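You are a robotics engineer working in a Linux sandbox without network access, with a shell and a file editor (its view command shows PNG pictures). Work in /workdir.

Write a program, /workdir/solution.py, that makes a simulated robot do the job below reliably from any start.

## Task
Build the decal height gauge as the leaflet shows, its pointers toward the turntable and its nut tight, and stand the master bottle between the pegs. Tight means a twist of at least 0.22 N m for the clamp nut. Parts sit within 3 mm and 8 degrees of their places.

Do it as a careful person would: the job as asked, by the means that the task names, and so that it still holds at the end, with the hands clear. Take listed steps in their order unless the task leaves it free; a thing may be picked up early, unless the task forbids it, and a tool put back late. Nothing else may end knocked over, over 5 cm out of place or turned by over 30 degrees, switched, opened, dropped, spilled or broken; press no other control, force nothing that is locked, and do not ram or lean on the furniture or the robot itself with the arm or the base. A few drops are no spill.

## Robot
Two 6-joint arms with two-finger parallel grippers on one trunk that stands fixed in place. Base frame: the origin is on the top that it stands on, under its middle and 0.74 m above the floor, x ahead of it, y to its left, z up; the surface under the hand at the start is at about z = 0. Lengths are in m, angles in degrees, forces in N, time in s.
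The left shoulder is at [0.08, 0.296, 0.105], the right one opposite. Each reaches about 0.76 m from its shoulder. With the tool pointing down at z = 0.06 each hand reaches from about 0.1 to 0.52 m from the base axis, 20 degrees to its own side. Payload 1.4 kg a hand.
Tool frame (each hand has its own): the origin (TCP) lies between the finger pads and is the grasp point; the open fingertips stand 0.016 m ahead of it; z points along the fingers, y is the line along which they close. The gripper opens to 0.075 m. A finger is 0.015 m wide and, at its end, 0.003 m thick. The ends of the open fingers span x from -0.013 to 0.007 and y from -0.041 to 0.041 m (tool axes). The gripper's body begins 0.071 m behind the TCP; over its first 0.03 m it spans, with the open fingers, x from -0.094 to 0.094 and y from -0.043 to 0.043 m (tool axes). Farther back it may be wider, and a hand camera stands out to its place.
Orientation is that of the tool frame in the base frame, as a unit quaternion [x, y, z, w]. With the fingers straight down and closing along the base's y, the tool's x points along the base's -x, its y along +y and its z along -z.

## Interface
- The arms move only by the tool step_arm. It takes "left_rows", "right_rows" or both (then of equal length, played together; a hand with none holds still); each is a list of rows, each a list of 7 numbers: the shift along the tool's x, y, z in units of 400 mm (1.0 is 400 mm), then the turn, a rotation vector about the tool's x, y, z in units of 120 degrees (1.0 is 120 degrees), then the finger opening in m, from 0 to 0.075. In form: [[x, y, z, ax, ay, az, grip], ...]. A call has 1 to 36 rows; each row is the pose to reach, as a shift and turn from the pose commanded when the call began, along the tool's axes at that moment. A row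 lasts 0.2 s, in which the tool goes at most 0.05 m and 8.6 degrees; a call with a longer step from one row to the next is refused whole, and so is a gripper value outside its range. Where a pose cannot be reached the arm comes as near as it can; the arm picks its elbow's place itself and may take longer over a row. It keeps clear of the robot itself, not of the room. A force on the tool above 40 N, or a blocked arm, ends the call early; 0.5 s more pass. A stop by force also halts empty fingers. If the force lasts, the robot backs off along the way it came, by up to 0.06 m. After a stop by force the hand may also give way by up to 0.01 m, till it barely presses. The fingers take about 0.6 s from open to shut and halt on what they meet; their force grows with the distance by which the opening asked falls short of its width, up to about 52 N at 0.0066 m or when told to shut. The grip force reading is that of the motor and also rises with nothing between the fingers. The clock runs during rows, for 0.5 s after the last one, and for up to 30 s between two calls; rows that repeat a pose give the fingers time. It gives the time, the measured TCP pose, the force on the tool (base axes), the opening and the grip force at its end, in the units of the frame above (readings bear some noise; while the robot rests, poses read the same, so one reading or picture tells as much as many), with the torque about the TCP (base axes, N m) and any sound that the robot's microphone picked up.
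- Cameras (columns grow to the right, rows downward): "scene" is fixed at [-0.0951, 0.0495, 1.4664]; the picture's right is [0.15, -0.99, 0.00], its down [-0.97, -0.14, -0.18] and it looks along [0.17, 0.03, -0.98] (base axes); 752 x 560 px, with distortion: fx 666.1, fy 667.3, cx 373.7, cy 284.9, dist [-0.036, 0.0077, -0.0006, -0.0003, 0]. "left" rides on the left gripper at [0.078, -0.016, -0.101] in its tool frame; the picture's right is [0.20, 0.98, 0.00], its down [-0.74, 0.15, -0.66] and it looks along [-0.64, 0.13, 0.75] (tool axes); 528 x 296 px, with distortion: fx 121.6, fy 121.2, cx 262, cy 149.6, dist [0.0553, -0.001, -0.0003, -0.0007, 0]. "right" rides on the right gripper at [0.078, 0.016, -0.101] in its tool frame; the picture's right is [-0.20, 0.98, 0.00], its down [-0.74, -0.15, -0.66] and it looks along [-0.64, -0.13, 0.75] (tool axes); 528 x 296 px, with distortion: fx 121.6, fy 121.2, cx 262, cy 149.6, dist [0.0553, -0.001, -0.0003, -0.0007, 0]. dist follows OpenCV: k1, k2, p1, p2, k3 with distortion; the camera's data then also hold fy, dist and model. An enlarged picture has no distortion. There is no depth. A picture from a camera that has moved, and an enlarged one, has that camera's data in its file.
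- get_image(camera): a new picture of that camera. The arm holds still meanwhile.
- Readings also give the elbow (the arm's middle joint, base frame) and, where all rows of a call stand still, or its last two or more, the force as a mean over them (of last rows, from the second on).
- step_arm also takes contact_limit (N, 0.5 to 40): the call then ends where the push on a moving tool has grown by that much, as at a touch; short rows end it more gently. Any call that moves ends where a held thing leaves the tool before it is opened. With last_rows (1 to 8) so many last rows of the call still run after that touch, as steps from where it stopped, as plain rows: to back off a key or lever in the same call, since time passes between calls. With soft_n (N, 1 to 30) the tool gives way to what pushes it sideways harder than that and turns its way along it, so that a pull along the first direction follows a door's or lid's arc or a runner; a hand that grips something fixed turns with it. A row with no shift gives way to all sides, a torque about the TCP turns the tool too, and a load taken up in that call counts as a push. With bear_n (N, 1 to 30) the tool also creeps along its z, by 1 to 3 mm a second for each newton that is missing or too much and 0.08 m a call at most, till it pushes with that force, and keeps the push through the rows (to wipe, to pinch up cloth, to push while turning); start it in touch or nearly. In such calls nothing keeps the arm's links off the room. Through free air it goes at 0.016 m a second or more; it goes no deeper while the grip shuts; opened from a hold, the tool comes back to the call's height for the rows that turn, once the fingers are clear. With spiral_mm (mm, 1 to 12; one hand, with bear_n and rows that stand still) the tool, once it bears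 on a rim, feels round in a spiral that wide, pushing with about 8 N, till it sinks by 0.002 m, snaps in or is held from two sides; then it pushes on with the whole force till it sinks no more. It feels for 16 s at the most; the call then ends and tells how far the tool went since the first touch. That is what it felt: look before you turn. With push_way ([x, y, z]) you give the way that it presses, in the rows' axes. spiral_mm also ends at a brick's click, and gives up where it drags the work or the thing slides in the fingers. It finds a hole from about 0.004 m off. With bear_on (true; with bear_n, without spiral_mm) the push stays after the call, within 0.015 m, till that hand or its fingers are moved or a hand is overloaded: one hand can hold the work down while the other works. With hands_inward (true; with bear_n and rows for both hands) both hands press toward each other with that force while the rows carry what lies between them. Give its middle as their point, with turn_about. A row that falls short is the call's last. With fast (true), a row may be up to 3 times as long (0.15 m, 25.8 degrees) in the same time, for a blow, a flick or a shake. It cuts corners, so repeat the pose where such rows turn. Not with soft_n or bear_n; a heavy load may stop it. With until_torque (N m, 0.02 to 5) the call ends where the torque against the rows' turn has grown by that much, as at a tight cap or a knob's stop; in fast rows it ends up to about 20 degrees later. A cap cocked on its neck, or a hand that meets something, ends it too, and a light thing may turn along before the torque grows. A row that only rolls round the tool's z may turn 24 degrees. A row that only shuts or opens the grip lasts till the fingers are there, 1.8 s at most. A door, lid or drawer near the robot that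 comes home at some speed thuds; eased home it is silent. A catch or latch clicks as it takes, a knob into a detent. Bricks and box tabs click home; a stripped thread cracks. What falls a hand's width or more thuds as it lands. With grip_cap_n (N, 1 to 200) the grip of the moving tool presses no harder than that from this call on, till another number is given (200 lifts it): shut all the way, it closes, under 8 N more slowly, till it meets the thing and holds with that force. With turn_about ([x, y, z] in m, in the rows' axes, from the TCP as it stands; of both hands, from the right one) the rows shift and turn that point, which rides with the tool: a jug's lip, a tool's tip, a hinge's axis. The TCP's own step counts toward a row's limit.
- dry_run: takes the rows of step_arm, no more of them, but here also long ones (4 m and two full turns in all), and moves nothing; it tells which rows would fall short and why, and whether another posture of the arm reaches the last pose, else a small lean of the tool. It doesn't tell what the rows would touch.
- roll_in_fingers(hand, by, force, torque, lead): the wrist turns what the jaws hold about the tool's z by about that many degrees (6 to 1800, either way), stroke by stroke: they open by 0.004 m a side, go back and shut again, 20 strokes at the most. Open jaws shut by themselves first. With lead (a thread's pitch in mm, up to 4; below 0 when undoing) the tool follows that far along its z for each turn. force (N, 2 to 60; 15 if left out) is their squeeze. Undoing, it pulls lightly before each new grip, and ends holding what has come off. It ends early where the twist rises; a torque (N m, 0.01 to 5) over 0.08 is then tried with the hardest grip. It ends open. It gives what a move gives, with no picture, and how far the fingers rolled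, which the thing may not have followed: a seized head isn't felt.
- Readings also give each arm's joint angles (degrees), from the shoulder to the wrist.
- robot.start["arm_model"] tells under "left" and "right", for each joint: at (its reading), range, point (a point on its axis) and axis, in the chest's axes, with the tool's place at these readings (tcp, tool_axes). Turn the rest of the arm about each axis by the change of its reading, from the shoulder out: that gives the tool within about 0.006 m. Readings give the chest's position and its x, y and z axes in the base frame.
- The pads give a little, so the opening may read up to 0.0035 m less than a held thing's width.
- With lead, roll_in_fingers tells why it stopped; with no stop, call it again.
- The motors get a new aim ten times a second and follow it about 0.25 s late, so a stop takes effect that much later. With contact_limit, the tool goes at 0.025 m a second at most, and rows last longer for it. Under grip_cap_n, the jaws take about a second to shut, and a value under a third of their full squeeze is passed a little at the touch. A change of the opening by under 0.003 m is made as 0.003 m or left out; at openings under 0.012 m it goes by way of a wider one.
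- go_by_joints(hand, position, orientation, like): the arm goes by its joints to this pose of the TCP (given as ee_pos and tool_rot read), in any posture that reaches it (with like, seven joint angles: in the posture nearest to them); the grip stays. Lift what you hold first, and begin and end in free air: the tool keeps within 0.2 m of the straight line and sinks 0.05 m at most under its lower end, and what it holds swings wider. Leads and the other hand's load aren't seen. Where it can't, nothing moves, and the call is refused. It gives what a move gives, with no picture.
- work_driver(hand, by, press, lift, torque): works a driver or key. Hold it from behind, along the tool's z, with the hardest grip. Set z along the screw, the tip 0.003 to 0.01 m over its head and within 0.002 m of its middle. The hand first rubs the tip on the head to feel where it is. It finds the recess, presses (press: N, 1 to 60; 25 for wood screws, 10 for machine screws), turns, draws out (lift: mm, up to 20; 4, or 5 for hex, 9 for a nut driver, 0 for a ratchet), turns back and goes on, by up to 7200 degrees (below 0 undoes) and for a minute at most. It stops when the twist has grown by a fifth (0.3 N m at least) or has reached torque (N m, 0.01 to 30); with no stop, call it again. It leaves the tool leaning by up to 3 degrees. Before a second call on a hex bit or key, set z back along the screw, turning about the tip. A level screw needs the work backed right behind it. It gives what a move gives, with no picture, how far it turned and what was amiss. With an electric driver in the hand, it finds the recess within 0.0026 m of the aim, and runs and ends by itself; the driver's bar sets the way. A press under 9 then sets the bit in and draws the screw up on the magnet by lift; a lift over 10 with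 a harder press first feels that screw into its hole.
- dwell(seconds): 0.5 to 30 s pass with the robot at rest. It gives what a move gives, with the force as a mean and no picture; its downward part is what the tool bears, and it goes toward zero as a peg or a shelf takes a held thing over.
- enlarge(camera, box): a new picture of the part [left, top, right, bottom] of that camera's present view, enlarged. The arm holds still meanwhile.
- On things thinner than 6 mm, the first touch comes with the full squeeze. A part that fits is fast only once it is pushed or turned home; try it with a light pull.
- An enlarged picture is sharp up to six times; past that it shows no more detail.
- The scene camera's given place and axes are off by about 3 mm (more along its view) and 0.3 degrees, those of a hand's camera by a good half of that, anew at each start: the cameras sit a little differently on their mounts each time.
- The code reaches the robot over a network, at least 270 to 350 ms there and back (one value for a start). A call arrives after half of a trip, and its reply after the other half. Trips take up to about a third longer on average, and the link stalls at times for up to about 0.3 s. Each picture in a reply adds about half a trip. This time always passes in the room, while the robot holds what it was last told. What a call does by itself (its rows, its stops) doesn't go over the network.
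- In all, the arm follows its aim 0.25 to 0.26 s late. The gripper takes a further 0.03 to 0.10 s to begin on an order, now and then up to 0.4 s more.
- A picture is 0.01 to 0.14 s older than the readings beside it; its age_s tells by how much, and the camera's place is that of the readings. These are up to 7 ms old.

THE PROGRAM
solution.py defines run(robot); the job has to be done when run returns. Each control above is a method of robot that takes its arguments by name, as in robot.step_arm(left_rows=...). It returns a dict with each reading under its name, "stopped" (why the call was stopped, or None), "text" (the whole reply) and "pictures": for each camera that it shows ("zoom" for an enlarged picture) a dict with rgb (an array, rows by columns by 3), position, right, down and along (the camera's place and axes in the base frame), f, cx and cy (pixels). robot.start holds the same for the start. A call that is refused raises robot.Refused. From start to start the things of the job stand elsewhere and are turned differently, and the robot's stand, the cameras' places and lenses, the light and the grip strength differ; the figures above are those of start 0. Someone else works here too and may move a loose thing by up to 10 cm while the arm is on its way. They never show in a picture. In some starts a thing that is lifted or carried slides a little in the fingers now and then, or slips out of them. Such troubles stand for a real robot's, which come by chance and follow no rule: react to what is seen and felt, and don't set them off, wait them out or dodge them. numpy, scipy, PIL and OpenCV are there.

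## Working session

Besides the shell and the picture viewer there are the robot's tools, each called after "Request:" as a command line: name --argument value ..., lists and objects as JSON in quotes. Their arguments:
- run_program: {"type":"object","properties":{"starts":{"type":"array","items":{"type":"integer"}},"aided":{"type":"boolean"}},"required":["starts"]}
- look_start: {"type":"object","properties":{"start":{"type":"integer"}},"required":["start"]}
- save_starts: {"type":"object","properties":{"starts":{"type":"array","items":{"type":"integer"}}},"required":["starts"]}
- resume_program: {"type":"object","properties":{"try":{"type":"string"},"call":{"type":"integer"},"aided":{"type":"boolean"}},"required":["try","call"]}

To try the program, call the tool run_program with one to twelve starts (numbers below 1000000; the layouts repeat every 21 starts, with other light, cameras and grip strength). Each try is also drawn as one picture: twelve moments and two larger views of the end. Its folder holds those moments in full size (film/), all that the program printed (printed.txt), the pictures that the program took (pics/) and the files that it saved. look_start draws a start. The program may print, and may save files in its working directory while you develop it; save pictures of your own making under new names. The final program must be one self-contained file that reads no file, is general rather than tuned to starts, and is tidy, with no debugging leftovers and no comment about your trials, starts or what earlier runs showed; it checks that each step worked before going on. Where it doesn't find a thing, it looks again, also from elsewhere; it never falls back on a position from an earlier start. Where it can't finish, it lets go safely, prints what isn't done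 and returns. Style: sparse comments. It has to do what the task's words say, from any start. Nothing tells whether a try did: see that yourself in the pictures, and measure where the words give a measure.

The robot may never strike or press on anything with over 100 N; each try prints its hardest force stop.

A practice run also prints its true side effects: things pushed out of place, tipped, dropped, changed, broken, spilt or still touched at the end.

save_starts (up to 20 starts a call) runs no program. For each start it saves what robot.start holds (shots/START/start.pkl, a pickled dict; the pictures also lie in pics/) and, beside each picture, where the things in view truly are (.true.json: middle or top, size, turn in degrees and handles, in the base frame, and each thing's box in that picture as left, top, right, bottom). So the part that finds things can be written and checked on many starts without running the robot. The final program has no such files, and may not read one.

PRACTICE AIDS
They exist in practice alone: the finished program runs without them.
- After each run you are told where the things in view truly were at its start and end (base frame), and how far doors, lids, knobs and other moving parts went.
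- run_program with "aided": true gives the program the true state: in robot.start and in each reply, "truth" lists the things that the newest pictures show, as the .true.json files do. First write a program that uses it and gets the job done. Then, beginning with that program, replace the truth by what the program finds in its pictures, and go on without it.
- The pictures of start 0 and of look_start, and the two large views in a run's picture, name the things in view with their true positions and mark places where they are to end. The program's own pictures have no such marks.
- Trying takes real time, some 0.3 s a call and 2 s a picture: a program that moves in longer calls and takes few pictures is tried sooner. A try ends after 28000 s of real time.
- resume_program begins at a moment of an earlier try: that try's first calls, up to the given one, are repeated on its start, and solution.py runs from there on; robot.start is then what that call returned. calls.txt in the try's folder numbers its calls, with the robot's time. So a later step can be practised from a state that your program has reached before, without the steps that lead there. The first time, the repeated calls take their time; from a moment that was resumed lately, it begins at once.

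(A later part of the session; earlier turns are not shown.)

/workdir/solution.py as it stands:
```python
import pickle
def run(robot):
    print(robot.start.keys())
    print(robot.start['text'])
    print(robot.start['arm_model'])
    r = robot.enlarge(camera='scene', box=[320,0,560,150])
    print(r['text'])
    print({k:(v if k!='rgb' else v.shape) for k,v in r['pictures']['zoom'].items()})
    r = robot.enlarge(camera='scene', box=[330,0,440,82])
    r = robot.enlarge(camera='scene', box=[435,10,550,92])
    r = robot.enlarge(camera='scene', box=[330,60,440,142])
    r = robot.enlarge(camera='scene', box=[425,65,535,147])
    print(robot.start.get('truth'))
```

View /tmp/g0.png

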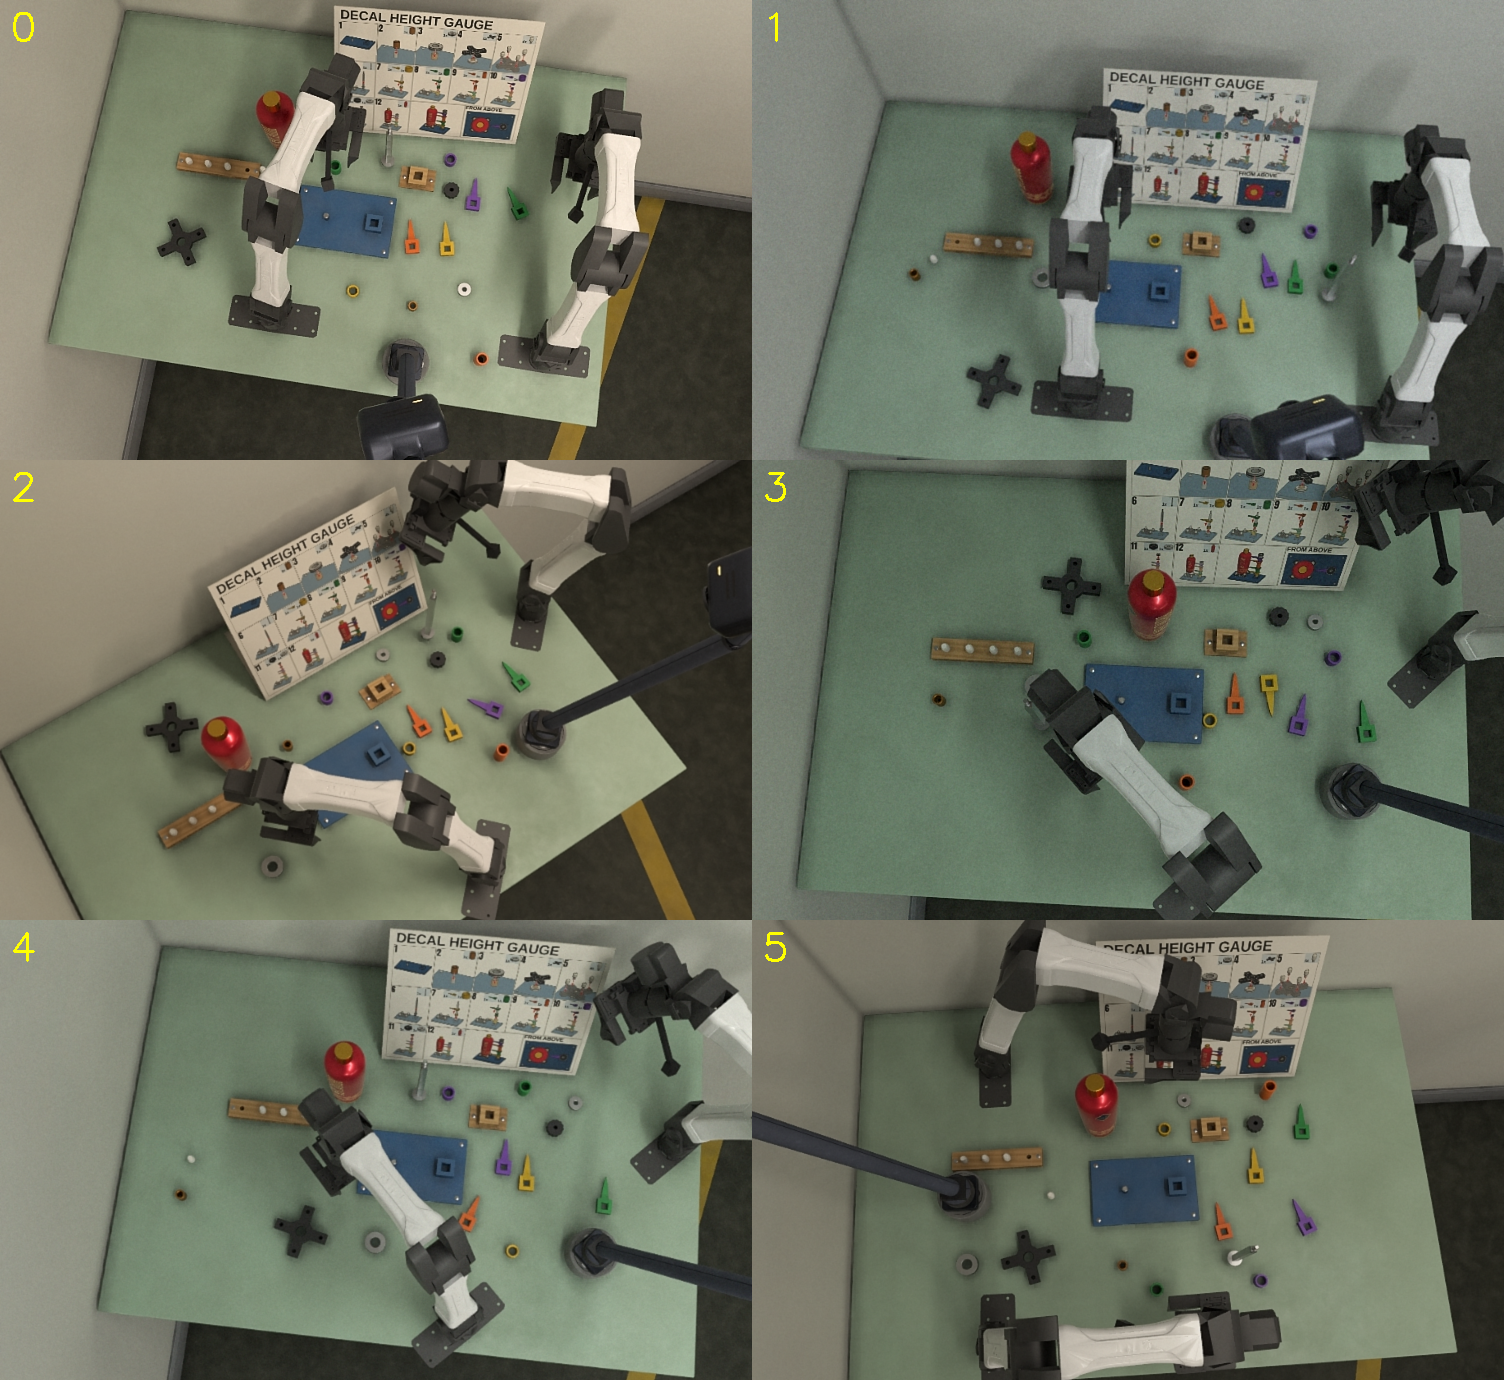

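View /tmp/g1.png

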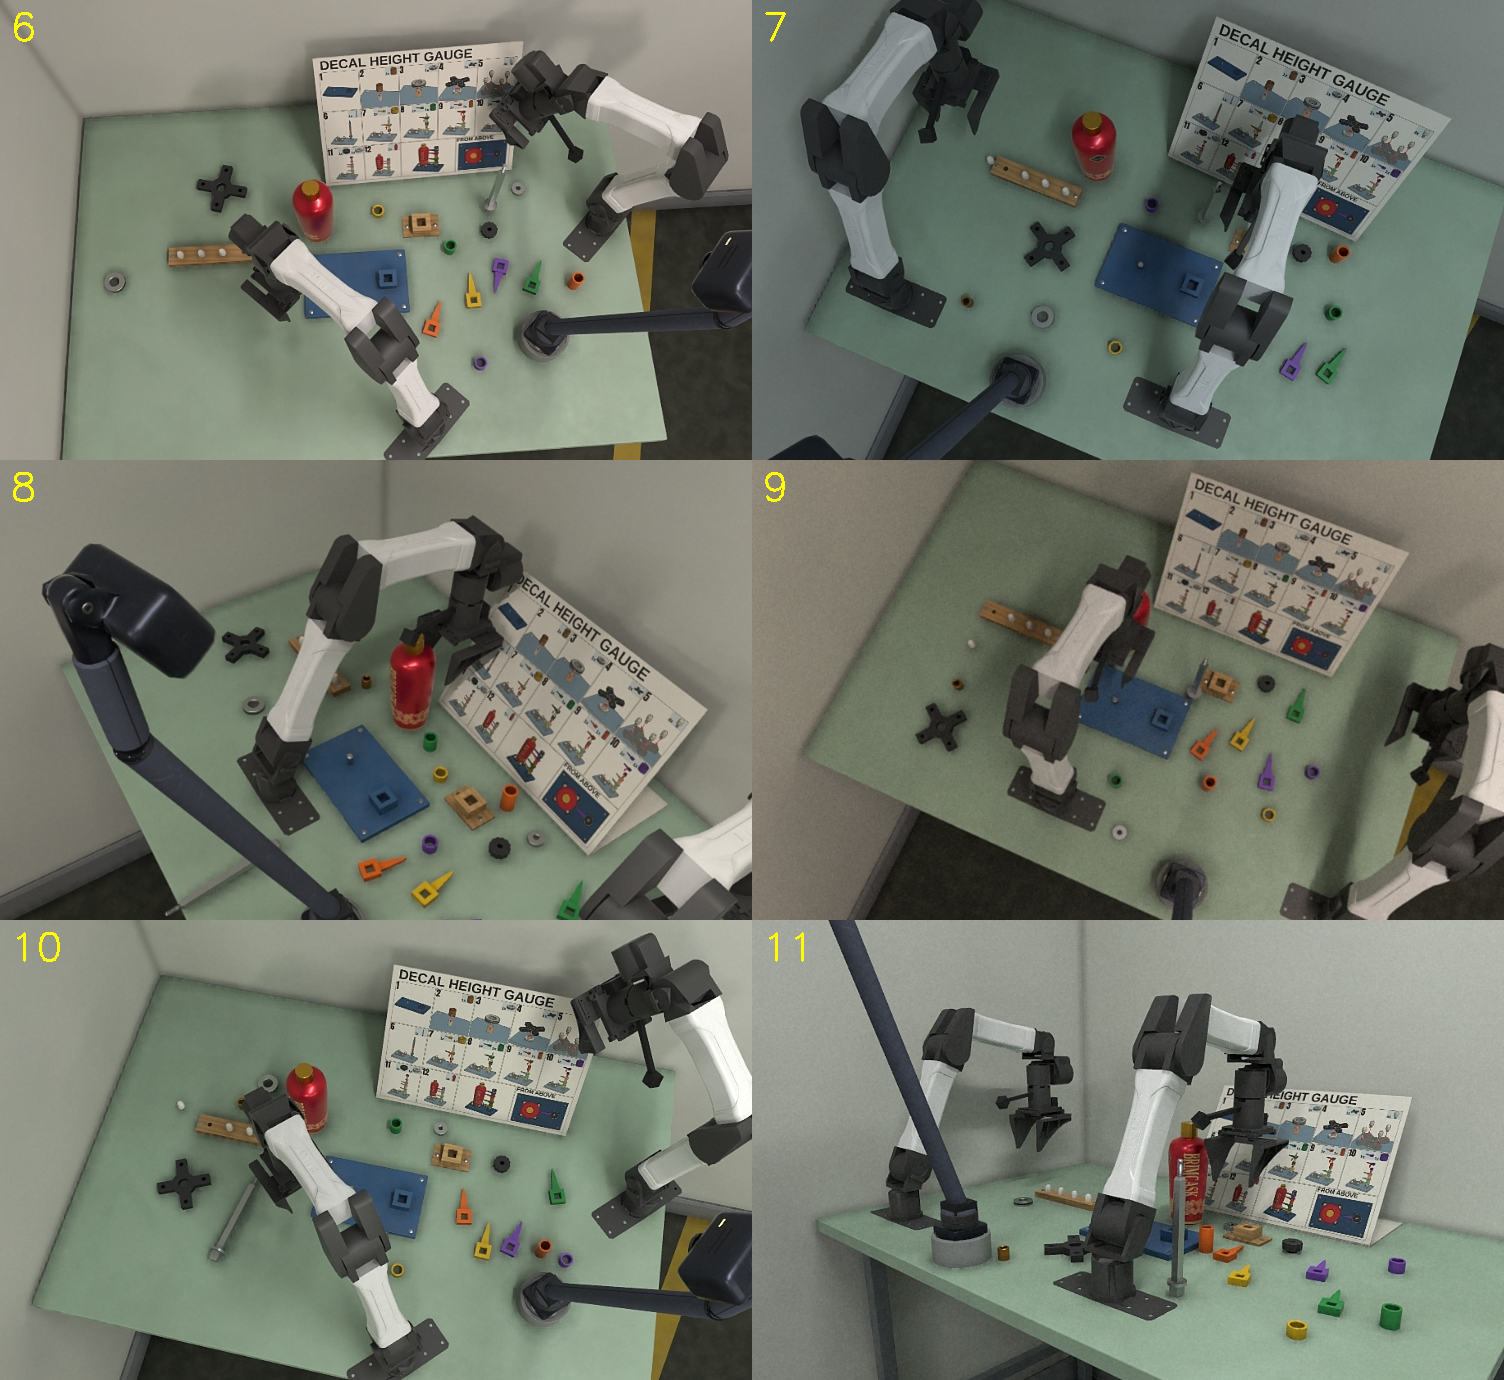

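View /tmp/g2.png

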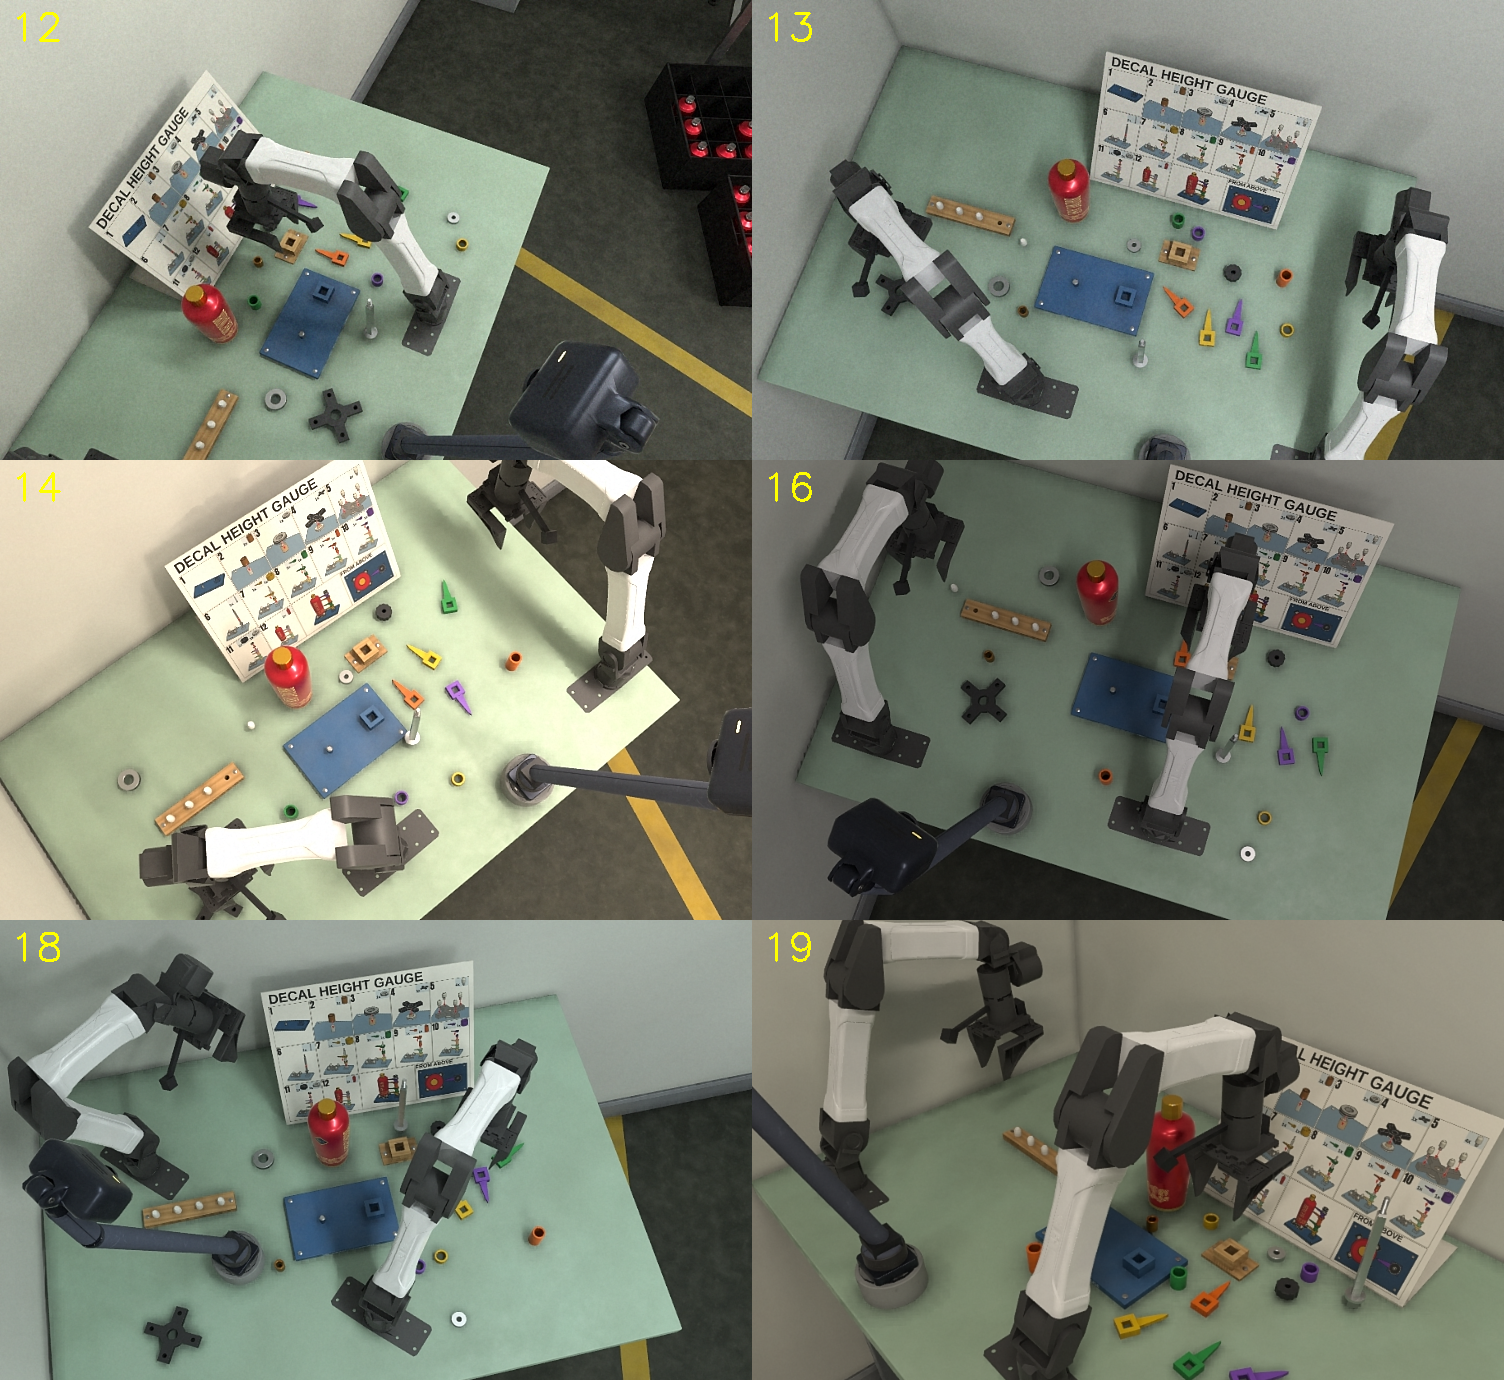

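Request:
save_starts --starts '[20,36,38,21,22,29,31]'

```text
shots/20: start.pkl, pics/000_scene.true.json, pics/000_right.true.json, pics/000_left.true.json
shots/36: start.pkl, pics/000_scene.true.json, pics/000_right.true.json, pics/000_left.true.json
shots/38: start.pkl, pics/000_scene.true.json, pics/000_right.true.json, pics/000_left.true.json
shots/21: start.pkl, pics/000_scene.true.json, pics/000_right.true.json, pics/000_left.true.json
shots/22: start.pkl, pics/000_scene.true.json, pics/000_right.true.json, pics/000_left.true.json
start 29: the simulator could not run this start; take another
shots/31: start.pkl, pics/000_scene.true.json, pics/000_right.true.json, pics/000_left.true.json
```

```bash
cd /workdir; cat > /tmp/a.py <<'EOF'
import json,glob,pickle,os
import numpy as np
for s in sorted(int(x) for x in os.listdir('shots')):
    th={}
    for c in ['scene','left','right']:
        for t in json.load(open(f'shots/{s}/pics/000_{c}.true.json'))['things']:
            th[(t['name'],tuple(t['centre']))]=t
    out=[]
    for (n,c),t in th.items():
        ab={'bronze bush':'bu','thrust bearing':'be','turntable cross':'X','centring peg':'pg','square column':'COL','thick washer':'w'}.get(n, n[0]+n.split()[1][0])
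        out.append(f"{ab}({c[0]*100:.0f},{c[1]*100:.0f}"+(f",z{c[2]*1000:.0f}" if ab in('COL',) or t['foot_top_z'][0]>0.004 else '')+(f",T{t['tilt']}" if t['tilt'] else '')+')')
    print(s,' '.join(out))
EOF
python3 /tmp/a.py
```

```text
0 bu(12,0) be(29,36) X(19,54) pg(38,55) pg(38,51) pg(38,46) pg(38,38) COL(45,10,z103) ys(14,14) yp(29,-5) gs(42,22) gp(40,-20) os(3,-16) op(28,3) ps(47,-4) pp(40,-10)
1 bu(30,68) be(31,41) X(8,48) pg(33,64) pg(38,56) pg(38,51) pg(38,47) COL(32,-19,z103) ys(42,18) yp(27,-2) gs(38,-20) gp(36,-12) os(16,9) op(27,5) ps(47,-16) pp(37,-6)
2 bu(52,14) be(48,39) X(77,15) pg(70,37) pg(66,34) pg(63,31) pg(60,27) COL(28,-18,z103) ys(26,9) yp(19,1) gs(22,-19) gp(8,-13) os(8,6) op(26,2) ps(46,2) pp(13,-4)
3 bu(63,44) be(53,29) X(63,11) pg(70,37) pg(66,34) pg(63,31) pg(60,27) COL(47,33,z103) ys(26,10) yp(22,-2) gs(54,17) gp(7,-12) os(21,21) op(27,2) ps(20,-16) pp(16,-4)
4 bu(62,58) be(30,33) X(41,43) pg(67,52) pg(66,34) pg(63,31) pg(60,27) COL(48,6,z103) ys(10,12) yp(21,-1) gs(35,-13) gp(7,-11) os(32,24) op(22,13) ps(45,0) pp(27,0)
5 bu(32,-16) be(0,-14) X(13,-13) pg(-0,8) pg(4,8) pg(9,8) pg(18,-1) COL(54,-16,z103) ys(42,12) yp(61,4) gs(38,-21) gp(72,13) os(65,20) op(52,-8) ps(59,-21) pp(69,-8)
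6 be(76,50) X(74,20) pg(70,37) pg(66,34) pg(63,31) pg(56,26) COL(27,-16,z103) ys(44,1) yp(18,1) gs(27,-3) gp(9,-10) os(2,-14) op(20,11) ps(6,13) pp(15,-5) w(25,-24)
7 bu(10,16) be(13,1) X(26,5) pg(38,24) pg(38,16) pg(38,11) pg(38,7) COL(44,-21,z103) ys(13,-14) yp(27,-41) gs(35,-51) gp(26,-55) os(46,-48) op(33,-32) ps(42,-10) pp(24,-48)
8 bu(33,43) be(11,50) X(18,67) pg(28,60) pg(28,56) pg(28,51) pg(28,47) COL(-10,18,z10,T93) ys(32,16) yp(18,-1) gs(34,23) gp(35,-15) os(38,5) op(13,6) ps(22,5) pp(17,-9)
9 bu(20,60) X(10,59) pg(29,61) pg(38,56) pg(38,51) pg(38,47) COL(38,12,z103) ys(20,-11) yp(34,-1) gs(14,20) gp(45,-9) os(21,2) op(29,6) ps(32,-17) pp(29,-8) w(5,15)
10 bu(70,29) be(72,21) X(60,48) pg(77,40) pg(66,34) pg(63,31) pg(60,27) COL(48,42,z10,T93) ys(21,21) yp(16,2) gs(48,3) gp(18,-18) os(8,-6) op(25,1) ps(4,-9) pp(14,-4)
11 bu(4,-6) be(30,20) X(15,-12) pg(38,20) pg(38,16) pg(38,11) pg(38,7) COL(12,-38,z103) ys(12,-57) yp(25,-41) gs(23,-65) gp(24,-57) os(31,-30) op(32,-34) ps(44,-59) pp(35,-50)
12 bu(47,-25) be(29,1) X(16,-1) pg(38,16) pg(38,11) pg(38,7) COL(16,-20,z103) ys(6,-48) yp(29,-40) gs(43,-16) gp(26,-56) os(49,-54) op(32,-33) ps(20,-32) pp(45,-44) w(10,-54)
13 bu(21,36) be(25,42) X(18,62) pg(38,60) pg(38,56) pg(38,51) pg(35,40) COL(18,10,z103) ys(32,-17) yp(28,-2) gs(49,10) gp(27,-12) os(42,-14) op(32,6) ps(48,5) pp(32,-7)
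14 bu(23,47) be(50,63) X(20,62) pg(38,60) pg(38,56) pg(38,51) pg(44,37) COL(21,12,z103) ys(9,10) yp(34,-1) gs(24,41) gp(42,-14) os(21,-15) op(30,7) ps(13,22) pp(21,-1)
16 bu(29,14) be(50,8) X(20,12) pg(41,26) pg(38,16) pg(38,11) pg(38,7) COL(23,-38,z103) ys(14,-50) yp(32,-42) gs(29,-33) gp(29,-57) os(12,-17) op(43,-24) ps(37,-52) pp(29,-50)
18 bu(3,-8) be(21,9) X(-19,2) pg(-2,20) pg(2,17) pg(5,14) pg(8,10) COL(43,-12,z103) ys(22,-34) yp(35,-30) gs(55,-25) gp(51,-34) os(36,-48) op(32,-23) ps(18,-31) pp(41,-33)
19 bu(38,-18) be(43,-1) X(52,6) pg(38,20) pg(38,16) pg(38,11) pg(38,7) COL(48,-51,z103) ys(46,-24) yp(22,-32) gs(32,-30) gp(24,-42) os(18,-12) op(34,-36) ps(48,-43) pp(27,-50)
20 be(68,20) X(55,45) pg(70,48) pg(66,34) pg(63,31) pg(53,21,T90) COL(50,21,z103) ys(24,-21) yp(14,3) gs(-2,-8) gp(16,-17) os(18,12) op(24,4) ps(1,15) pp(20,-10) w(33,-14)
21 bu(12,0) be(29,36) X(19,54) pg(38,55) pg(38,51) pg(38,46) pg(38,38) COL(45,10,z103) ys(14,14) yp(29,-5) gs(42,22) gp(40,-20) os(3,-16) op(28,3) ps(47,-4) pp(40,-10)
22 bu(30,68) be(31,41) X(8,48) pg(33,64) pg(38,56) pg(38,51) pg(38,47) COL(32,-19,z103) ys(42,18) yp(27,-2) gs(38,-20) gp(36,-12) os(16,9) ps(47,-16) pp(37,-6) w(44,31)
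31 bu(70,29) be(72,21) X(60,48) pg(77,40) pg(66,34) pg(63,31) pg(60,27) COL(48,42,z10,T93) ys(21,21) yp(16,2) gs(48,3) gp(18,-18) os(8,-6) op(25,1) ps(4,-9) pp(14,-4)
36 bu(24,50) be(55,44) X(24,61) pg(36,64) pg(38,56) pg(38,51) pg(37,43) COL(25,40,z103) ys(47,21) yp(22,6) gs(17,25) gp(29,-2) os(23,-18) op(34,8) ps(34,-22) pp(36,-11)
38 bu(21,52) be(27,41) X(54,49) pg(38,60) pg(38,56) pg(38,51) pg(38,47) COL(21,20,z103) ys(38,-6) yp(22,4) gs(35,42) gp(29,-12) os(13,6) op(33,7) ps(17,-15) pp(27,-6)
```

```bash
mkdir -p /workdir/dev; cd /workdir; cat > /tmp/a.py <<'EOF'
import pickle,os
import numpy as np
from scipy.spatial.transform import Rotation as Ro
np.set_printoptions(precision=4,suppress=True,linewidth=150)
res={'left':[],'right':[]}
for s in sorted(int(x) for x in os.listdir('shots')):
    d=pickle.load(open(f'shots/{s}/start.pkl','rb'))
    for h in ['left','right']:
        m=d['arm_model'][h]
        P=np.array(m['point']);A=np.array(m['axis']);q=np.radians(m['at']).copy()
        tcp=np.array(m['tcp']);R=np.array(m['tool_axes']).T
        q0=np.radians([0,0,0,90,0,90,0])
        for j in range(6,-1,-1):
            if j==2: continue
            r=Ro.from_rotvec(A[j]/np.linalg.norm(A[j])*(q0[j]-q[j])).as_matrix()
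            tcp=P[j]+r@(tcp-P[j]);R=r@R
            for k in range(j+1,7):
                P[k]=P[j]+r@(P[k]-P[j]);A[k]=r@A[k]
        res[h].append(np.vstack([P,A,tcp,R]))
    p=d['pictures']
    Rl=Ro.from_quat(d['left_tool_rot']).as_matrix()
    if s<3: 
      for h in ['left','right']:
        Rl=Ro.from_quat(d[h+'_tool_rot']).as_matrix()
        print(s,Rl.T@(p[h]['position']-d[h+'_ee_pos']),Rl.T@p[h]['right'],Rl.T@p[h]['along'],p[h]['cx'],p[h]['cy'],p[h].get('dist'),d['chest position'])
for h in res:
    a=np.array(res[h]);print(h);print(np.hstack([a.mean(0),a.std(0)]))
print(p['scene'].keys())
EOF
python3 /tmp/a.py
```

```text
0 [ 0.0777 -0.0152 -0.1017] [ 0.2029  0.9791 -0.0001] [-0.6429  0.1332  0.7544] 262.0 149.6 [ 0.0553 -0.001  -0.0003 -0.0007  0.    ] [0.0001, 0.0001, 0.1049]
0 [ 0.0779  0.0157 -0.1009] [-0.2016  0.9794 -0.001 ] [-0.6424 -0.1313  0.755 ] 262.0 149.6 [ 0.0553 -0.001  -0.0003 -0.0007  0.    ] [0.0001, 0.0001, 0.1049]
1 [ 0.0762 -0.0162 -0.1021] [ 0.2028  0.9793 -0.0006] [-0.6427  0.1336  0.7544] 262.0 149.6 [ 0.0553 -0.001  -0.0003 -0.0007  0.    ] [0.0002, -0.0001, 0.1049]
1 [ 0.0781  0.0162 -0.1008] [-0.2027  0.9792 -0.0002] [-0.6438 -0.1331  0.7535] 262.0 149.6 [ 0.0553 -0.001  -0.0003 -0.0007  0.    ] [0.0002, -0.0001, 0.1049]
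2 [ 0.0774 -0.0151 -0.1018] [0.2041 0.979  0.0006] [-0.6427  0.1334  0.7544] 262.0 149.6 [ 0.0553 -0.001  -0.0003 -0.0007  0.    ] [0.0001, -0.0, 0.105]
2 [ 0.0776  0.0155 -0.101 ] [-0.2015  0.9794  0.0004] [-0.6436 -0.1327  0.7538] 262.0 149.6 [ 0.0553 -0.001  -0.0003 -0.0007  0.    ] [0.0001, -0.0, 0.105]
left
[[ 0.06    0.3    -0.0409  0.      0.      0.    ]
 [ 0.08    0.3    -0.      0.      0.      0.    ]
 [ 0.08    0.3    -0.      0.      0.      0.    ]
 [ 0.08    0.3     0.264   0.      0.      0.    ]
 [ 0.325   0.3     0.324   0.      0.      0.    ]
 [ 0.399   0.3     0.3635  0.0001  0.      0.0001]
 [ 0.4343  0.3     0.324   0.      0.      0.0001]
 [ 0.      0.     -1.      0.      0.      0.    ]
 [ 0.      1.      0.      0.      0.      0.    ]
 [ 0.      0.      0.      0.      0.      0.    ]
 [ 0.      1.      0.      0.      0.      0.    ]
 [ 0.      1.     -0.      0.      0.      0.    ]
 [ 0.     -0.      1.      0.0001  0.      0.    ]
 [-1.      0.      0.      0.      0.0001  0.0001]
 [ 0.5653  0.3     0.28    0.      0.      0.0001]
 [-0.      0.      1.      0.0001  0.0001  0.    ]
 [ 0.      1.     -0.      0.0001  0.      0.0001]
 [-1.      0.     -0.      0.      0.0001  0.0001]]
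right
[[ 0.06   -0.3    -0.0409  0.      0.      0.    ]
 [ 0.08   -0.3    -0.      0.      0.      0.    ]
 [ 0.08   -0.3    -0.      0.      0.      0.    ]
 [ 0.08   -0.3     0.264   0.      0.      0.    ]
 [ 0.325  -0.3     0.324   0.      0.      0.    ]
 [ 0.399  -0.3     0.3635  0.0001  0.      0.0001]
 [ 0.4343 -0.3     0.324   0.0001  0.      0.0001]
 [ 0.      0.      1.      0.      0.      0.    ]
 [ 0.      1.      0.      0.0001  0.      0.    ]
 [ 0.      0.      0.      0.      0.      0.    ]
 [ 0.      1.     -0.      0.0001  0.      0.    ]
 [ 0.      1.     -0.      0.0001  0.      0.    ]
 [ 0.     -0.     -1.      0.0001  0.      0.    ]
 [ 1.     -0.      0.      0.      0.0001  0.0001]
 [ 0.5653 -0.3     0.28    0.0001  0.      0.0001]
 [ 0.      0.      1.      0.0001  0.0001  0.    ]
 [ 0.      1.     -0.      0.0001  0.      0.0001]
 [-1.      0.      0.      0.      0.0001  0.0001]]
dict_keys(['position', 'right', 'down', 'along', 'f', 'cx', 'cy', 'fy', 'dist', 'model', 'age_s', 'rgb'])
```

```bash
cd /workdir; cat > dev/kin.py <<'EOF'
import math
import time

import cv2
import numpy as np
from scipy.spatial.transform import Rotation

EX, EY, EZ = np.eye(3)
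DEG = math.pi / 180
SIDE = {'left': 1.0, 'right': -1.0}


def rot(v):
    return cv2.Rodrigues(np.asarray(v, float).reshape(3))[0]


def rotvec(R):
    return Rotation.from_matrix(R).as_rotvec()


def rx(a):
    c, s = math.cos(a), math.sin(a)
    return np.array([[1, 0, 0], [0, c, -s], [0, s, c]])


def ry(a):
    c, s = math.cos(a), math.sin(a)
    return np.array([[c, 0, s], [0, 1, 0], [-s, 0, c]])


def rz(a):
    c, s = math.cos(a), math.sin(a)
    return np.array([[c, -s, 0], [s, c, 0], [0, 0, 1]])


def pose(R=None, p=(0, 0, 0)):
    T = np.eye(4)
    if R is not None:
        T[:3, :3] = R
    T[:3, 3] = p
    return T


def inv(T):
    return pose(T[:3, :3].T, -T[:3, :3].T @ T[:3, 3])


def apply(T, P):
    return np.asarray(P) @ T[:3, :3].T + T[:3, 3]


def wrap(a, period=2 * math.pi):
    return (a + period / 2) % period - period / 2


def unit(v):
    return v / np.linalg.norm(v)


TOOL_AXES = np.array([[0, 0, 1], [0, 1, 0], [-1, 0, 0.0]])
UPPER, FORE, FORE_UP, WRIST, HAND, HAND_OFF = 0.264, 0.245, 0.06, 0.074, 0.1663, 0.044
FORE_LEN, FORE_ANGLE = math.hypot(FORE, FORE_UP), math.atan2(FORE_UP, FORE)


def limits(hand):
    lo = np.array([-173 if hand == 'left' else -148, -88, -88, -88, -88, -118]) * DEG
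    hi = np.array([148 if hand == 'left' else 173, 118, 85, 88, 88, 118]) * DEG
    return lo, hi


def from_reading(hand, q):
    s = SIDE[hand]
    return np.array([-s * q[0], q[1], q[3] - 90, q[4], s * (q[5] - 90), -s * q[6]]) * DEG


def to_reading(hand, a):
    s = SIDE[hand]
    a = np.asarray(a) / DEG
    return [float(v) for v in (-s * a[0], a[1], 0, a[2] + 90, a[3], s * a[4] + 90, -s * a[5])]


def chain(hand, a):
    """The tool's pose, with a point on each joint's axis and that axis."""
    R = rz(a[0])
    p0 = np.array([0.06, 0.3 * SIDE[hand], 0.105])
    side = R[:, 1]
    p1 = p0 + 0.02 * R[:, 0]
    p2 = p1 + UPPER * (R @ ry(a[1]))[:, 2]
    p3 = p2 + R @ ry(a[1] + a[2]) @ [FORE, 0, FORE_UP]
    R4 = R @ ry(a[1] + a[2] + a[3])
    p4 = p3 + WRIST * R4[:, 0]
    R6 = R4 @ rz(a[4]) @ rx(a[5])
    T = pose(R6 @ TOOL_AXES, p4 + R6 @ [HAND, 0, -HAND_OFF])
    return T, np.array([p0, p1, p2, p3, p4, p4]), np.array([EZ, side, side, side, R4[:, 2], R6[:, 0]])


def fk(hand, a):
    return chain(hand, a)[0]


def jacobian(hand, a):
    T, P, A = chain(hand, a)
    return np.vstack([np.cross(A, T[:3, 3] - P).T, A.T])


def ik(hand, T):
    """Joint angles for a pose, whatever their limits; None where it is out of reach."""
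    R = T[:3, :3]
    w = T[:3, 3] - HAND * R[:, 2] - HAND_OFF * R[:, 0] - [0.06, 0.3 * SIDE[hand], 0.105]
    a0 = math.atan2(w[1], w[0])
    M = rz(-a0) @ R @ TOOL_AXES.T
    a4 = math.asin(max(-1, min(1, M[1, 0])))
    pitch = wrap(math.atan2(-M[2, 0], M[0, 0]) - math.pi / 2) + math.pi / 2
    a5 = math.atan2(-M[1, 2], M[1, 1])
    r = math.hypot(w[0], w[1]) - 0.02 - WRIST * math.cos(pitch)
    z = w[2] + WRIST * math.sin(pitch)
    d = math.hypot(r, z)
    if not 0.05 < d < UPPER + FORE_LEN:
        return None
    a1 = math.atan2(r, z) - math.acos((UPPER ** 2 + d * d - FORE_LEN ** 2) / (2 * UPPER * d))
    a12 = FORE_ANGLE - math.atan2(z - UPPER * math.cos(a1), r - UPPER * math.sin(a1))
    return np.array([a0, a1, a12 - a1, pitch - a12, a4, a5])


def tool_rotation(heading, tilt=0.0):
    """Fingers down, closing across the heading, their tips leaning that way by the tilt."""
    return rz(heading) @ ry(math.pi / 2 - tilt) @ TOOL_AXES
EOF
cat > dev/x0.py <<'EOF'
import pickle, os
class Lab:
    def __init__(s, robot):
        s.r=robot; s.log=[]; s.last=robot.start; s.cmd={}; s.grip={'left':0.075,'right':0.075}
    def rec(s,kind,r,**kw):
        if 'left_ee_pos' in r: s.last=r
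        s.log.append(dict(kind=kind,r=r,cmd={h:T.copy() for h,T in s.cmd.items()},state={k:v for k,v in s.last.items() if k!='pictures'},**kw)); return r
    def read(s,h):
        return pose(Rotation.from_quat(s.last[h+'_tool_rot']).as_matrix(), s.last[h+'_ee_pos'])
    def q(s,h): return ik(h,s.read(h))
    def joints(s,h,T):
        r=s.r.go_by_joints(hand=h,position=list(map(float,T[:3,3])),orientation=list(map(float,Rotation.from_matrix(T[:3,:3]).as_quat())))
        s.cmd[h]=T.copy(); return s.rec('joints',r)
    def rows(s,h,Ts,grip=None,**kw):
        if grip is not None: s.grip[h]=grip
        C=inv(s.cmd[h]); rows=[]
        for T in Ts:
            D=C@T
            rows.append([*map(float,D[:3,3]/0.4),*map(float,rotvec(D[:3,:3])/(120*DEG)),s.grip[h]])
        r=s.r.step_arm(**{h+'_rows':rows},**kw); s.cmd[h]=Ts[-1].copy(); return s.rec('rows',r)
    def line(s,h,T,step=0.03,hold=0,**kw):
        A=s.cmd[h]; v=rotvec(A[:3,:3].T@T[:3,:3]); d=T[:3,3]-A[:3,3]
        n=max(1,int(np.ceil(max(np.linalg.norm(d)/step,np.linalg.norm(v)/(7*DEG)))))
        return s.rows(h,[pose(A[:3,:3]@rot(v*i/n),A[:3,3]+d*i/n) for i in range(1,n+1)]+[T]*hold,**kw)
    def save(s): pickle.dump(s.log,open('log.pkl','wb'))
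EOF
cat > dev/e1.py <<'EOF'
def run(robot):
    np.set_printoptions(precision=2,suppress=True,linewidth=150)
    L=Lab(robot); h='left'
    print(os.getcwd())
    print(L.q(h)/DEG, from_reading(h,L.last[h+'_joint angles'])/DEG)
    t=time.time()
    T=pose(tool_rotation(-0.3,0.3),[0.33,0.23,0.14])
    r=L.joints(h,T); print(r['text'],r.get('pictures',{}).keys(),time.time()-t)
    t=time.time()
    r=L.line(h,pose(T[:3,:3],[0.33,0.21,0.10])); print(r['text'],r.get('pictures',{}).keys(),time.time()-t)
    a0=ik(h,L.cmd[h])
    for j in range(6):
        out=[]
        for d in [0,2,4,3.5,3,2.5,2,1.5,1,0.5,0,-0.3,-0.6,-0.9,-1.2,0]:
            a=a0.copy(); a[j]+=d*DEG
            L.rows(h,[fk(h,a)])
            out.append((L.q(h)-a0)[j]/DEG)
        print(j,np.array(out),(L.q(h)-a0)/DEG)
    print(time.time()-t,L.last['time_s'])
    t=time.time()
    r=L.rec('img',robot.get_image(camera='left')); print(r['text'],r.keys(),time.time()-t)
    t=time.time()
    r=L.rec('img',robot.enlarge(camera='left',box=[176,20,352,119])); print(r['text'],r.keys(),time.time()-t)
    t=time.time()
    r=L.rec('img',robot.enlarge(camera='left',box=[176,0,352,176])); print(r['text'],r['pictures']['zoom']['rgb'].shape,time.time()-t)
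    t=time.time()
    r=L.rec('img',robot.dwell(seconds=3)); print(r['text'],time.time()-t)
    L.save()
EOF
cat dev/kin.py dev/x0.py dev/e1.py > solution.py
```

```text
(no output)
```

Request:
run_program --starts '[0]'

```text
start 0: the program ran to its end; ended at 110 s after 102 calls; force stops 0; side effects: none; picture: runs/004_start0/film.png
truly, at the start (base frame, m): bronze bush middle [0.125, 0.001, 0.011], turned -69.0 degrees; thrust bearing middle [0.291, 0.355, 0.006], turned -179.0 degrees; turntable cross middle [0.193, 0.535, 0.007], turned -11.0 degrees; centring peg middle [0.38, 0.553, 0.017], turned -90.0 degrees; centring peg middle [0.38, 0.508, 0.017], turned -90.0 degrees; centring peg middle [0.38, 0.463, 0.017], turned -90.0 degrees; centring peg middle [0.385, 0.382, 0.014], turned 50.0 degrees; square column middle [0.446, 0.103, 0.103], turned -75.0 degrees; yellow spacer middle [0.14, 0.136, 0.008], turned -124.0 degrees; yellow pointer middle [0.29, -0.053, 0.006], turned -169.0 degrees; green spacer middle [0.415, 0.219, 0.014], turned -153.0 degrees; green pointer middle [0.397, -0.197, 0.006], turned -147.0 degrees; orange spacer middle [0.031, -0.16, 0.023], turned 29.0 degrees; orange pointer middle [0.284, 0.026, 0.006], turned -168.0 degrees; purple spacer middle [0.473, -0.038, 0.01], turned 8.0 degrees; purple pointer middle [0.404, -0.103, 0.006], turned -180.0 degrees
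truly, at the end (base frame, m): bronze bush middle [0.125, 0.001, 0.011], turned -69.0 degrees; thrust bearing middle [0.291, 0.355, 0.006], turned -179.0 degrees; turntable cross middle [0.193, 0.535, 0.007], turned -11.0 degrees; centring peg middle [0.38, 0.553, 0.017], turned -90.0 degrees; centring peg middle [0.38, 0.508, 0.017], turned -90.0 degrees; centring peg middle [0.38, 0.463, 0.017], turned -90.0 degrees; centring peg middle [0.385, 0.382, 0.014], turned 50.0 degrees; square column middle [0.446, 0.103, 0.103], turned -75.0 degrees; yellow spacer middle [0.14, 0.136, 0.008], turned -124.0 degrees; yellow pointer middle [0.29, -0.053, 0.006], turned -169.0 degrees; green spacer middle [0.415, 0.219, 0.014], turned -153.0 degrees; green pointer middle [0.397, -0.197, 0.006], turned -147.0 degrees; orange spacer middle [0.031, -0.16, 0.023], turned 29.0 degrees; orange pointer middle [0.284, 0.026, 0.006], turned -168.0 degrees; purple spacer middle [0.473, -0.038, 0.01], turned 8.0 degrees; purple pointer middle [0.404, -0.103, 0.006], turned -180.0 degrees
t_elbow: [0.062, 0.299, 0.3678]
right_ee_pos: [0.3983, -0.2947, 0.1218]
right_tool_rot: [0.004, 1.0, 0.006, -0.01]
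right_force: [0.8, -0.1, 0.0]
right_ft_torque: [-0.05, -0.02, 0.0]
right_finger_gap: 0.075
right_gripper_force: 0.3
right_joint angles: [0.5, 26.0, 0.0, 73.5, 81.7, 89.3, 0.8]
right_elbow: [0.196, -0.299, 0.3419]
left joints allow a turn about the tool's z of: [120.0, -120.0]
chest position: [0.0001, 0.0001, 0.1049]
chest axes: [[1.0, 0.0, 0.0], [0.0, 1.0, 0.0], [0.0, 0.0, 1.0]] dict_keys([]) 1.2184820175170898
0 [ 0.62  2.02  3.66  3.44  3.38  2.82  2.17  1.65  1.22  0.43  0.44 -0.17 -0.46 -0.41 -0.88 -0.02] [-0.02 -0.4  -0.13  0.33 -0.33  0.32]
1 [-0.41  1.25  3.11  3.33  3.24  3.24  3.1   2.6   2.32  1.49  1.11  0.58  0.45  0.09 -0.55 -0.56] [ 0.   -0.56  0.01  0.24 -0.3   0.23]
2 [ 0.03  1.6   3.46  3.46  3.45  3.23  3.16  2.43  1.74  1.58  0.66  0.52  0.15 -0.08 -0.39 -0.37] [-0.19 -0.56 -0.37  0.16 -0.18  0.18]
3 [ 0.13  1.03  2.92  3.34  3.34  3.31  2.91  2.57  1.96  1.36  1.21  0.77  0.09  0.04 -0.04 -0.04] [-0.06 -0.38 -0.35 -0.04 -0.2   0.19]
4 [-0.2   0.86  2.99  3.21  3.23  3.12  2.75  2.2   1.8   1.2   0.87  0.5   0.01 -0.18 -0.56 -0.48] [-0.01 -0.27 -0.27 -0.05 -0.48  0.2 ]
5 [ 0.14  1.08  3.08  3.27  3.36  3.31  2.79  2.4   1.77  1.26  0.61  0.48  0.09 -0.09 -0.43 -0.42] [-0.05 -0.17 -0.31  0.01 -0.4  -0.42]
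113.09238862991333 103.9
taken dict_keys(['stopped', 'text', 'taken', 'pictures']) 1.2401390075683594
3.09 times; it has an f, cx and cy of its own dict_keys(['stopped', 'text', '3.09 times; it has an f, cx and cy of its own', 'pictures']) 0.8858187198638916
1.78 times; it has an f, cx and cy of its own (296, 528, 3) 1.0103471279144287
time_s: 109.4
left_ee_pos: [0.3308, 0.208, 0.1023]
left_tool_rot: [0.145, 0.977, -0.027, 0.152]
left_force: [-0.9, 0.0, -0.3]
left_mean force: [-1.15, 0.25, -0.16]
left_ft_torque: [-0.02, -0.01, -0.03]
left_finger_gap: 0.075
left_gripper_force: 0.1
left_joint angles: [18.5, -3.5, 0.0, 112.8, 53.1, 90.0, 1.6]
left_elbow: [0.0631, 0.2992, 0.3692]
right_ee_pos: [0.3982, -0.2948, 0.1217]
right_tool_rot: [0.004, 1.0, 0.005, -0.01]
right_force: [0.2, 0.2, 0.2]
right_mean force: [-0.04, 0.12, 0.02]
right_ft_torque: [-0.01, 0.01, 0.02]
right_finger_gap: 0.075
right_gripper_force: 0.1
right_joint angles: [0.4, 26.0, 0.0, 73.5, 81.7, 89.3, 0.8]
right_elbow: [0.196, -0.299, 0.3419]
chest position: [0.0001, 0.0001, 0.1049]
chest axes: [[1.0, 0.0, 0.0], [0.0, 1.0, 0.0], [0.0, 0.0, 1.0]] 3.6688320636749268
```

```bash
cd /workdir; head -48 runs/004_start0/printed.txt | grep -v ^right | cut -c1-250; ls runs/004_start0 runs/004_start0/pics; head -5 runs/004_start0/calls.txt | cut -c1-300
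```

```text
/workdir/runs/004_start0
[-11.95  25.26 -17.87  83.19  -0.59 -11.49] [-11.9  25.3 -17.9  83.2  -0.6 -11.5]
time_s: 1.3
left_ee_pos: [0.3223, 0.2313, 0.1423]
left_tool_rot: [0.133, 0.982, -0.022, 0.133]
left_force: [2.1, 0.4, 1.9]
left_ft_torque: [-0.01, 0.08, 0.04]
left_finger_gap: 0.075
left_gripper_force: 0.1
left_joint angles: [14.3, -4.8, 0.0, 104.5, 64.8, 89.2, -1.0]
left_elbow: [0.058, 0.3002, 0.368]
chest position: [0.0001, 0.0001, 0.1049]
chest axes: [[1.0, 0.0, 0.0], [0.0, 1.0, 0.0], [0.0, 0.0, 1.0]] dict_keys([]) 1.2225916385650635
time_s: 2.5
left_ee_pos: [0.3257, 0.2129, 0.1048]
left_tool_rot: [0.154, 0.978, -0.026, 0.141]
left_force: [0.1, 1.3, 1.7]
left_ft_torque: [-0.01, 0.06, -0.04]
left_finger_gap: 0.075
left_gripper_force: 0.0
left_joint angles: [17.8, -3.9, 0.0, 112.3, 55.0, 89.5, 0.0]
left_elbow: [0.062, 0.299, 0.3678]
left joints allow a turn about the tool's z of: [120.0, -120.0]
chest position: [0.0001, 0.0001, 0.1049]
chest axes: [[1.0, 0.0, 0.0], [0.0, 1.0, 0.0], [0.0, 0.0, 1.0]] dict_keys([]) 1.2184820175170898
0 [ 0.62  2.02  3.66  3.44  3.38  2.82  2.17  1.65  1.22  0.43  0.44 -0.17 -0.46 -0.41 -0.88 -0.02] [-0.02 -0.4  -0.13  0.33 -0.33  0.32]
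1 [-0.41  1.25  3.11  3.33  3.24  3.24  3.1   2.6   2.32  1.49  1.11  0.58  0.45  0.09 -0.55 -0.56] [ 0.   -0.56  0.01  0.24 -0.3   0.23]
2 [ 0.03  1.6   3.46  3.46  3.45  3.23  3.16  2.43  1.74  1.58  0.66  0.52  0.15 -0.08 -0.39 -0.37] [-0.19 -0.56 -0.37  0.16 -0.18  0.18]
3 [ 0.13  1.03  2.92  3.34  3.34  3.31  2.91  2.57  1.96  1.36  1.21  0.77  0.09  0.04 -0.04 -0.04] [-0.06 -0.38 -0.35 -0.04 -0.2   0.19]
4 [-0.2   0.86  2.99  3.21  3.23  3.12  2.75  2.2   1.8   1.2   0.87  0.5   0.01 -0.18 -0.56 -0.48] [-0.01 -0.27 -0.27 -0.05 -0.48  0.2 ]
5 [ 0.14  1.08  3.08  3.27  3.36  3.31  2.79  2.4   1.77  1.26  0.61  0.48  0.09 -0.09 -0.43 -0.42] [-0.05 -0.17 -0.31  0.01 -0.4  -0.42]
113.09238862991333 103.9
runs/004_start0:
calls.txt
film
film.png
log.pkl
pics
printed.txt
solution.py

runs/004_start0/pics:
000_left.json
000_left.png
000_right.json
000_right.png
000_scene.json
000_scene.png
118_left.json
118_left.png
119_zoom.json
119_zoom.png
120_zoom.json
120_zoom.png
1 1.3 s go_by_joints
2 2.5 s step_arm
3 3.5 s step_arm
4 4.6 s step_arm
5 5.6 s step_arm
```

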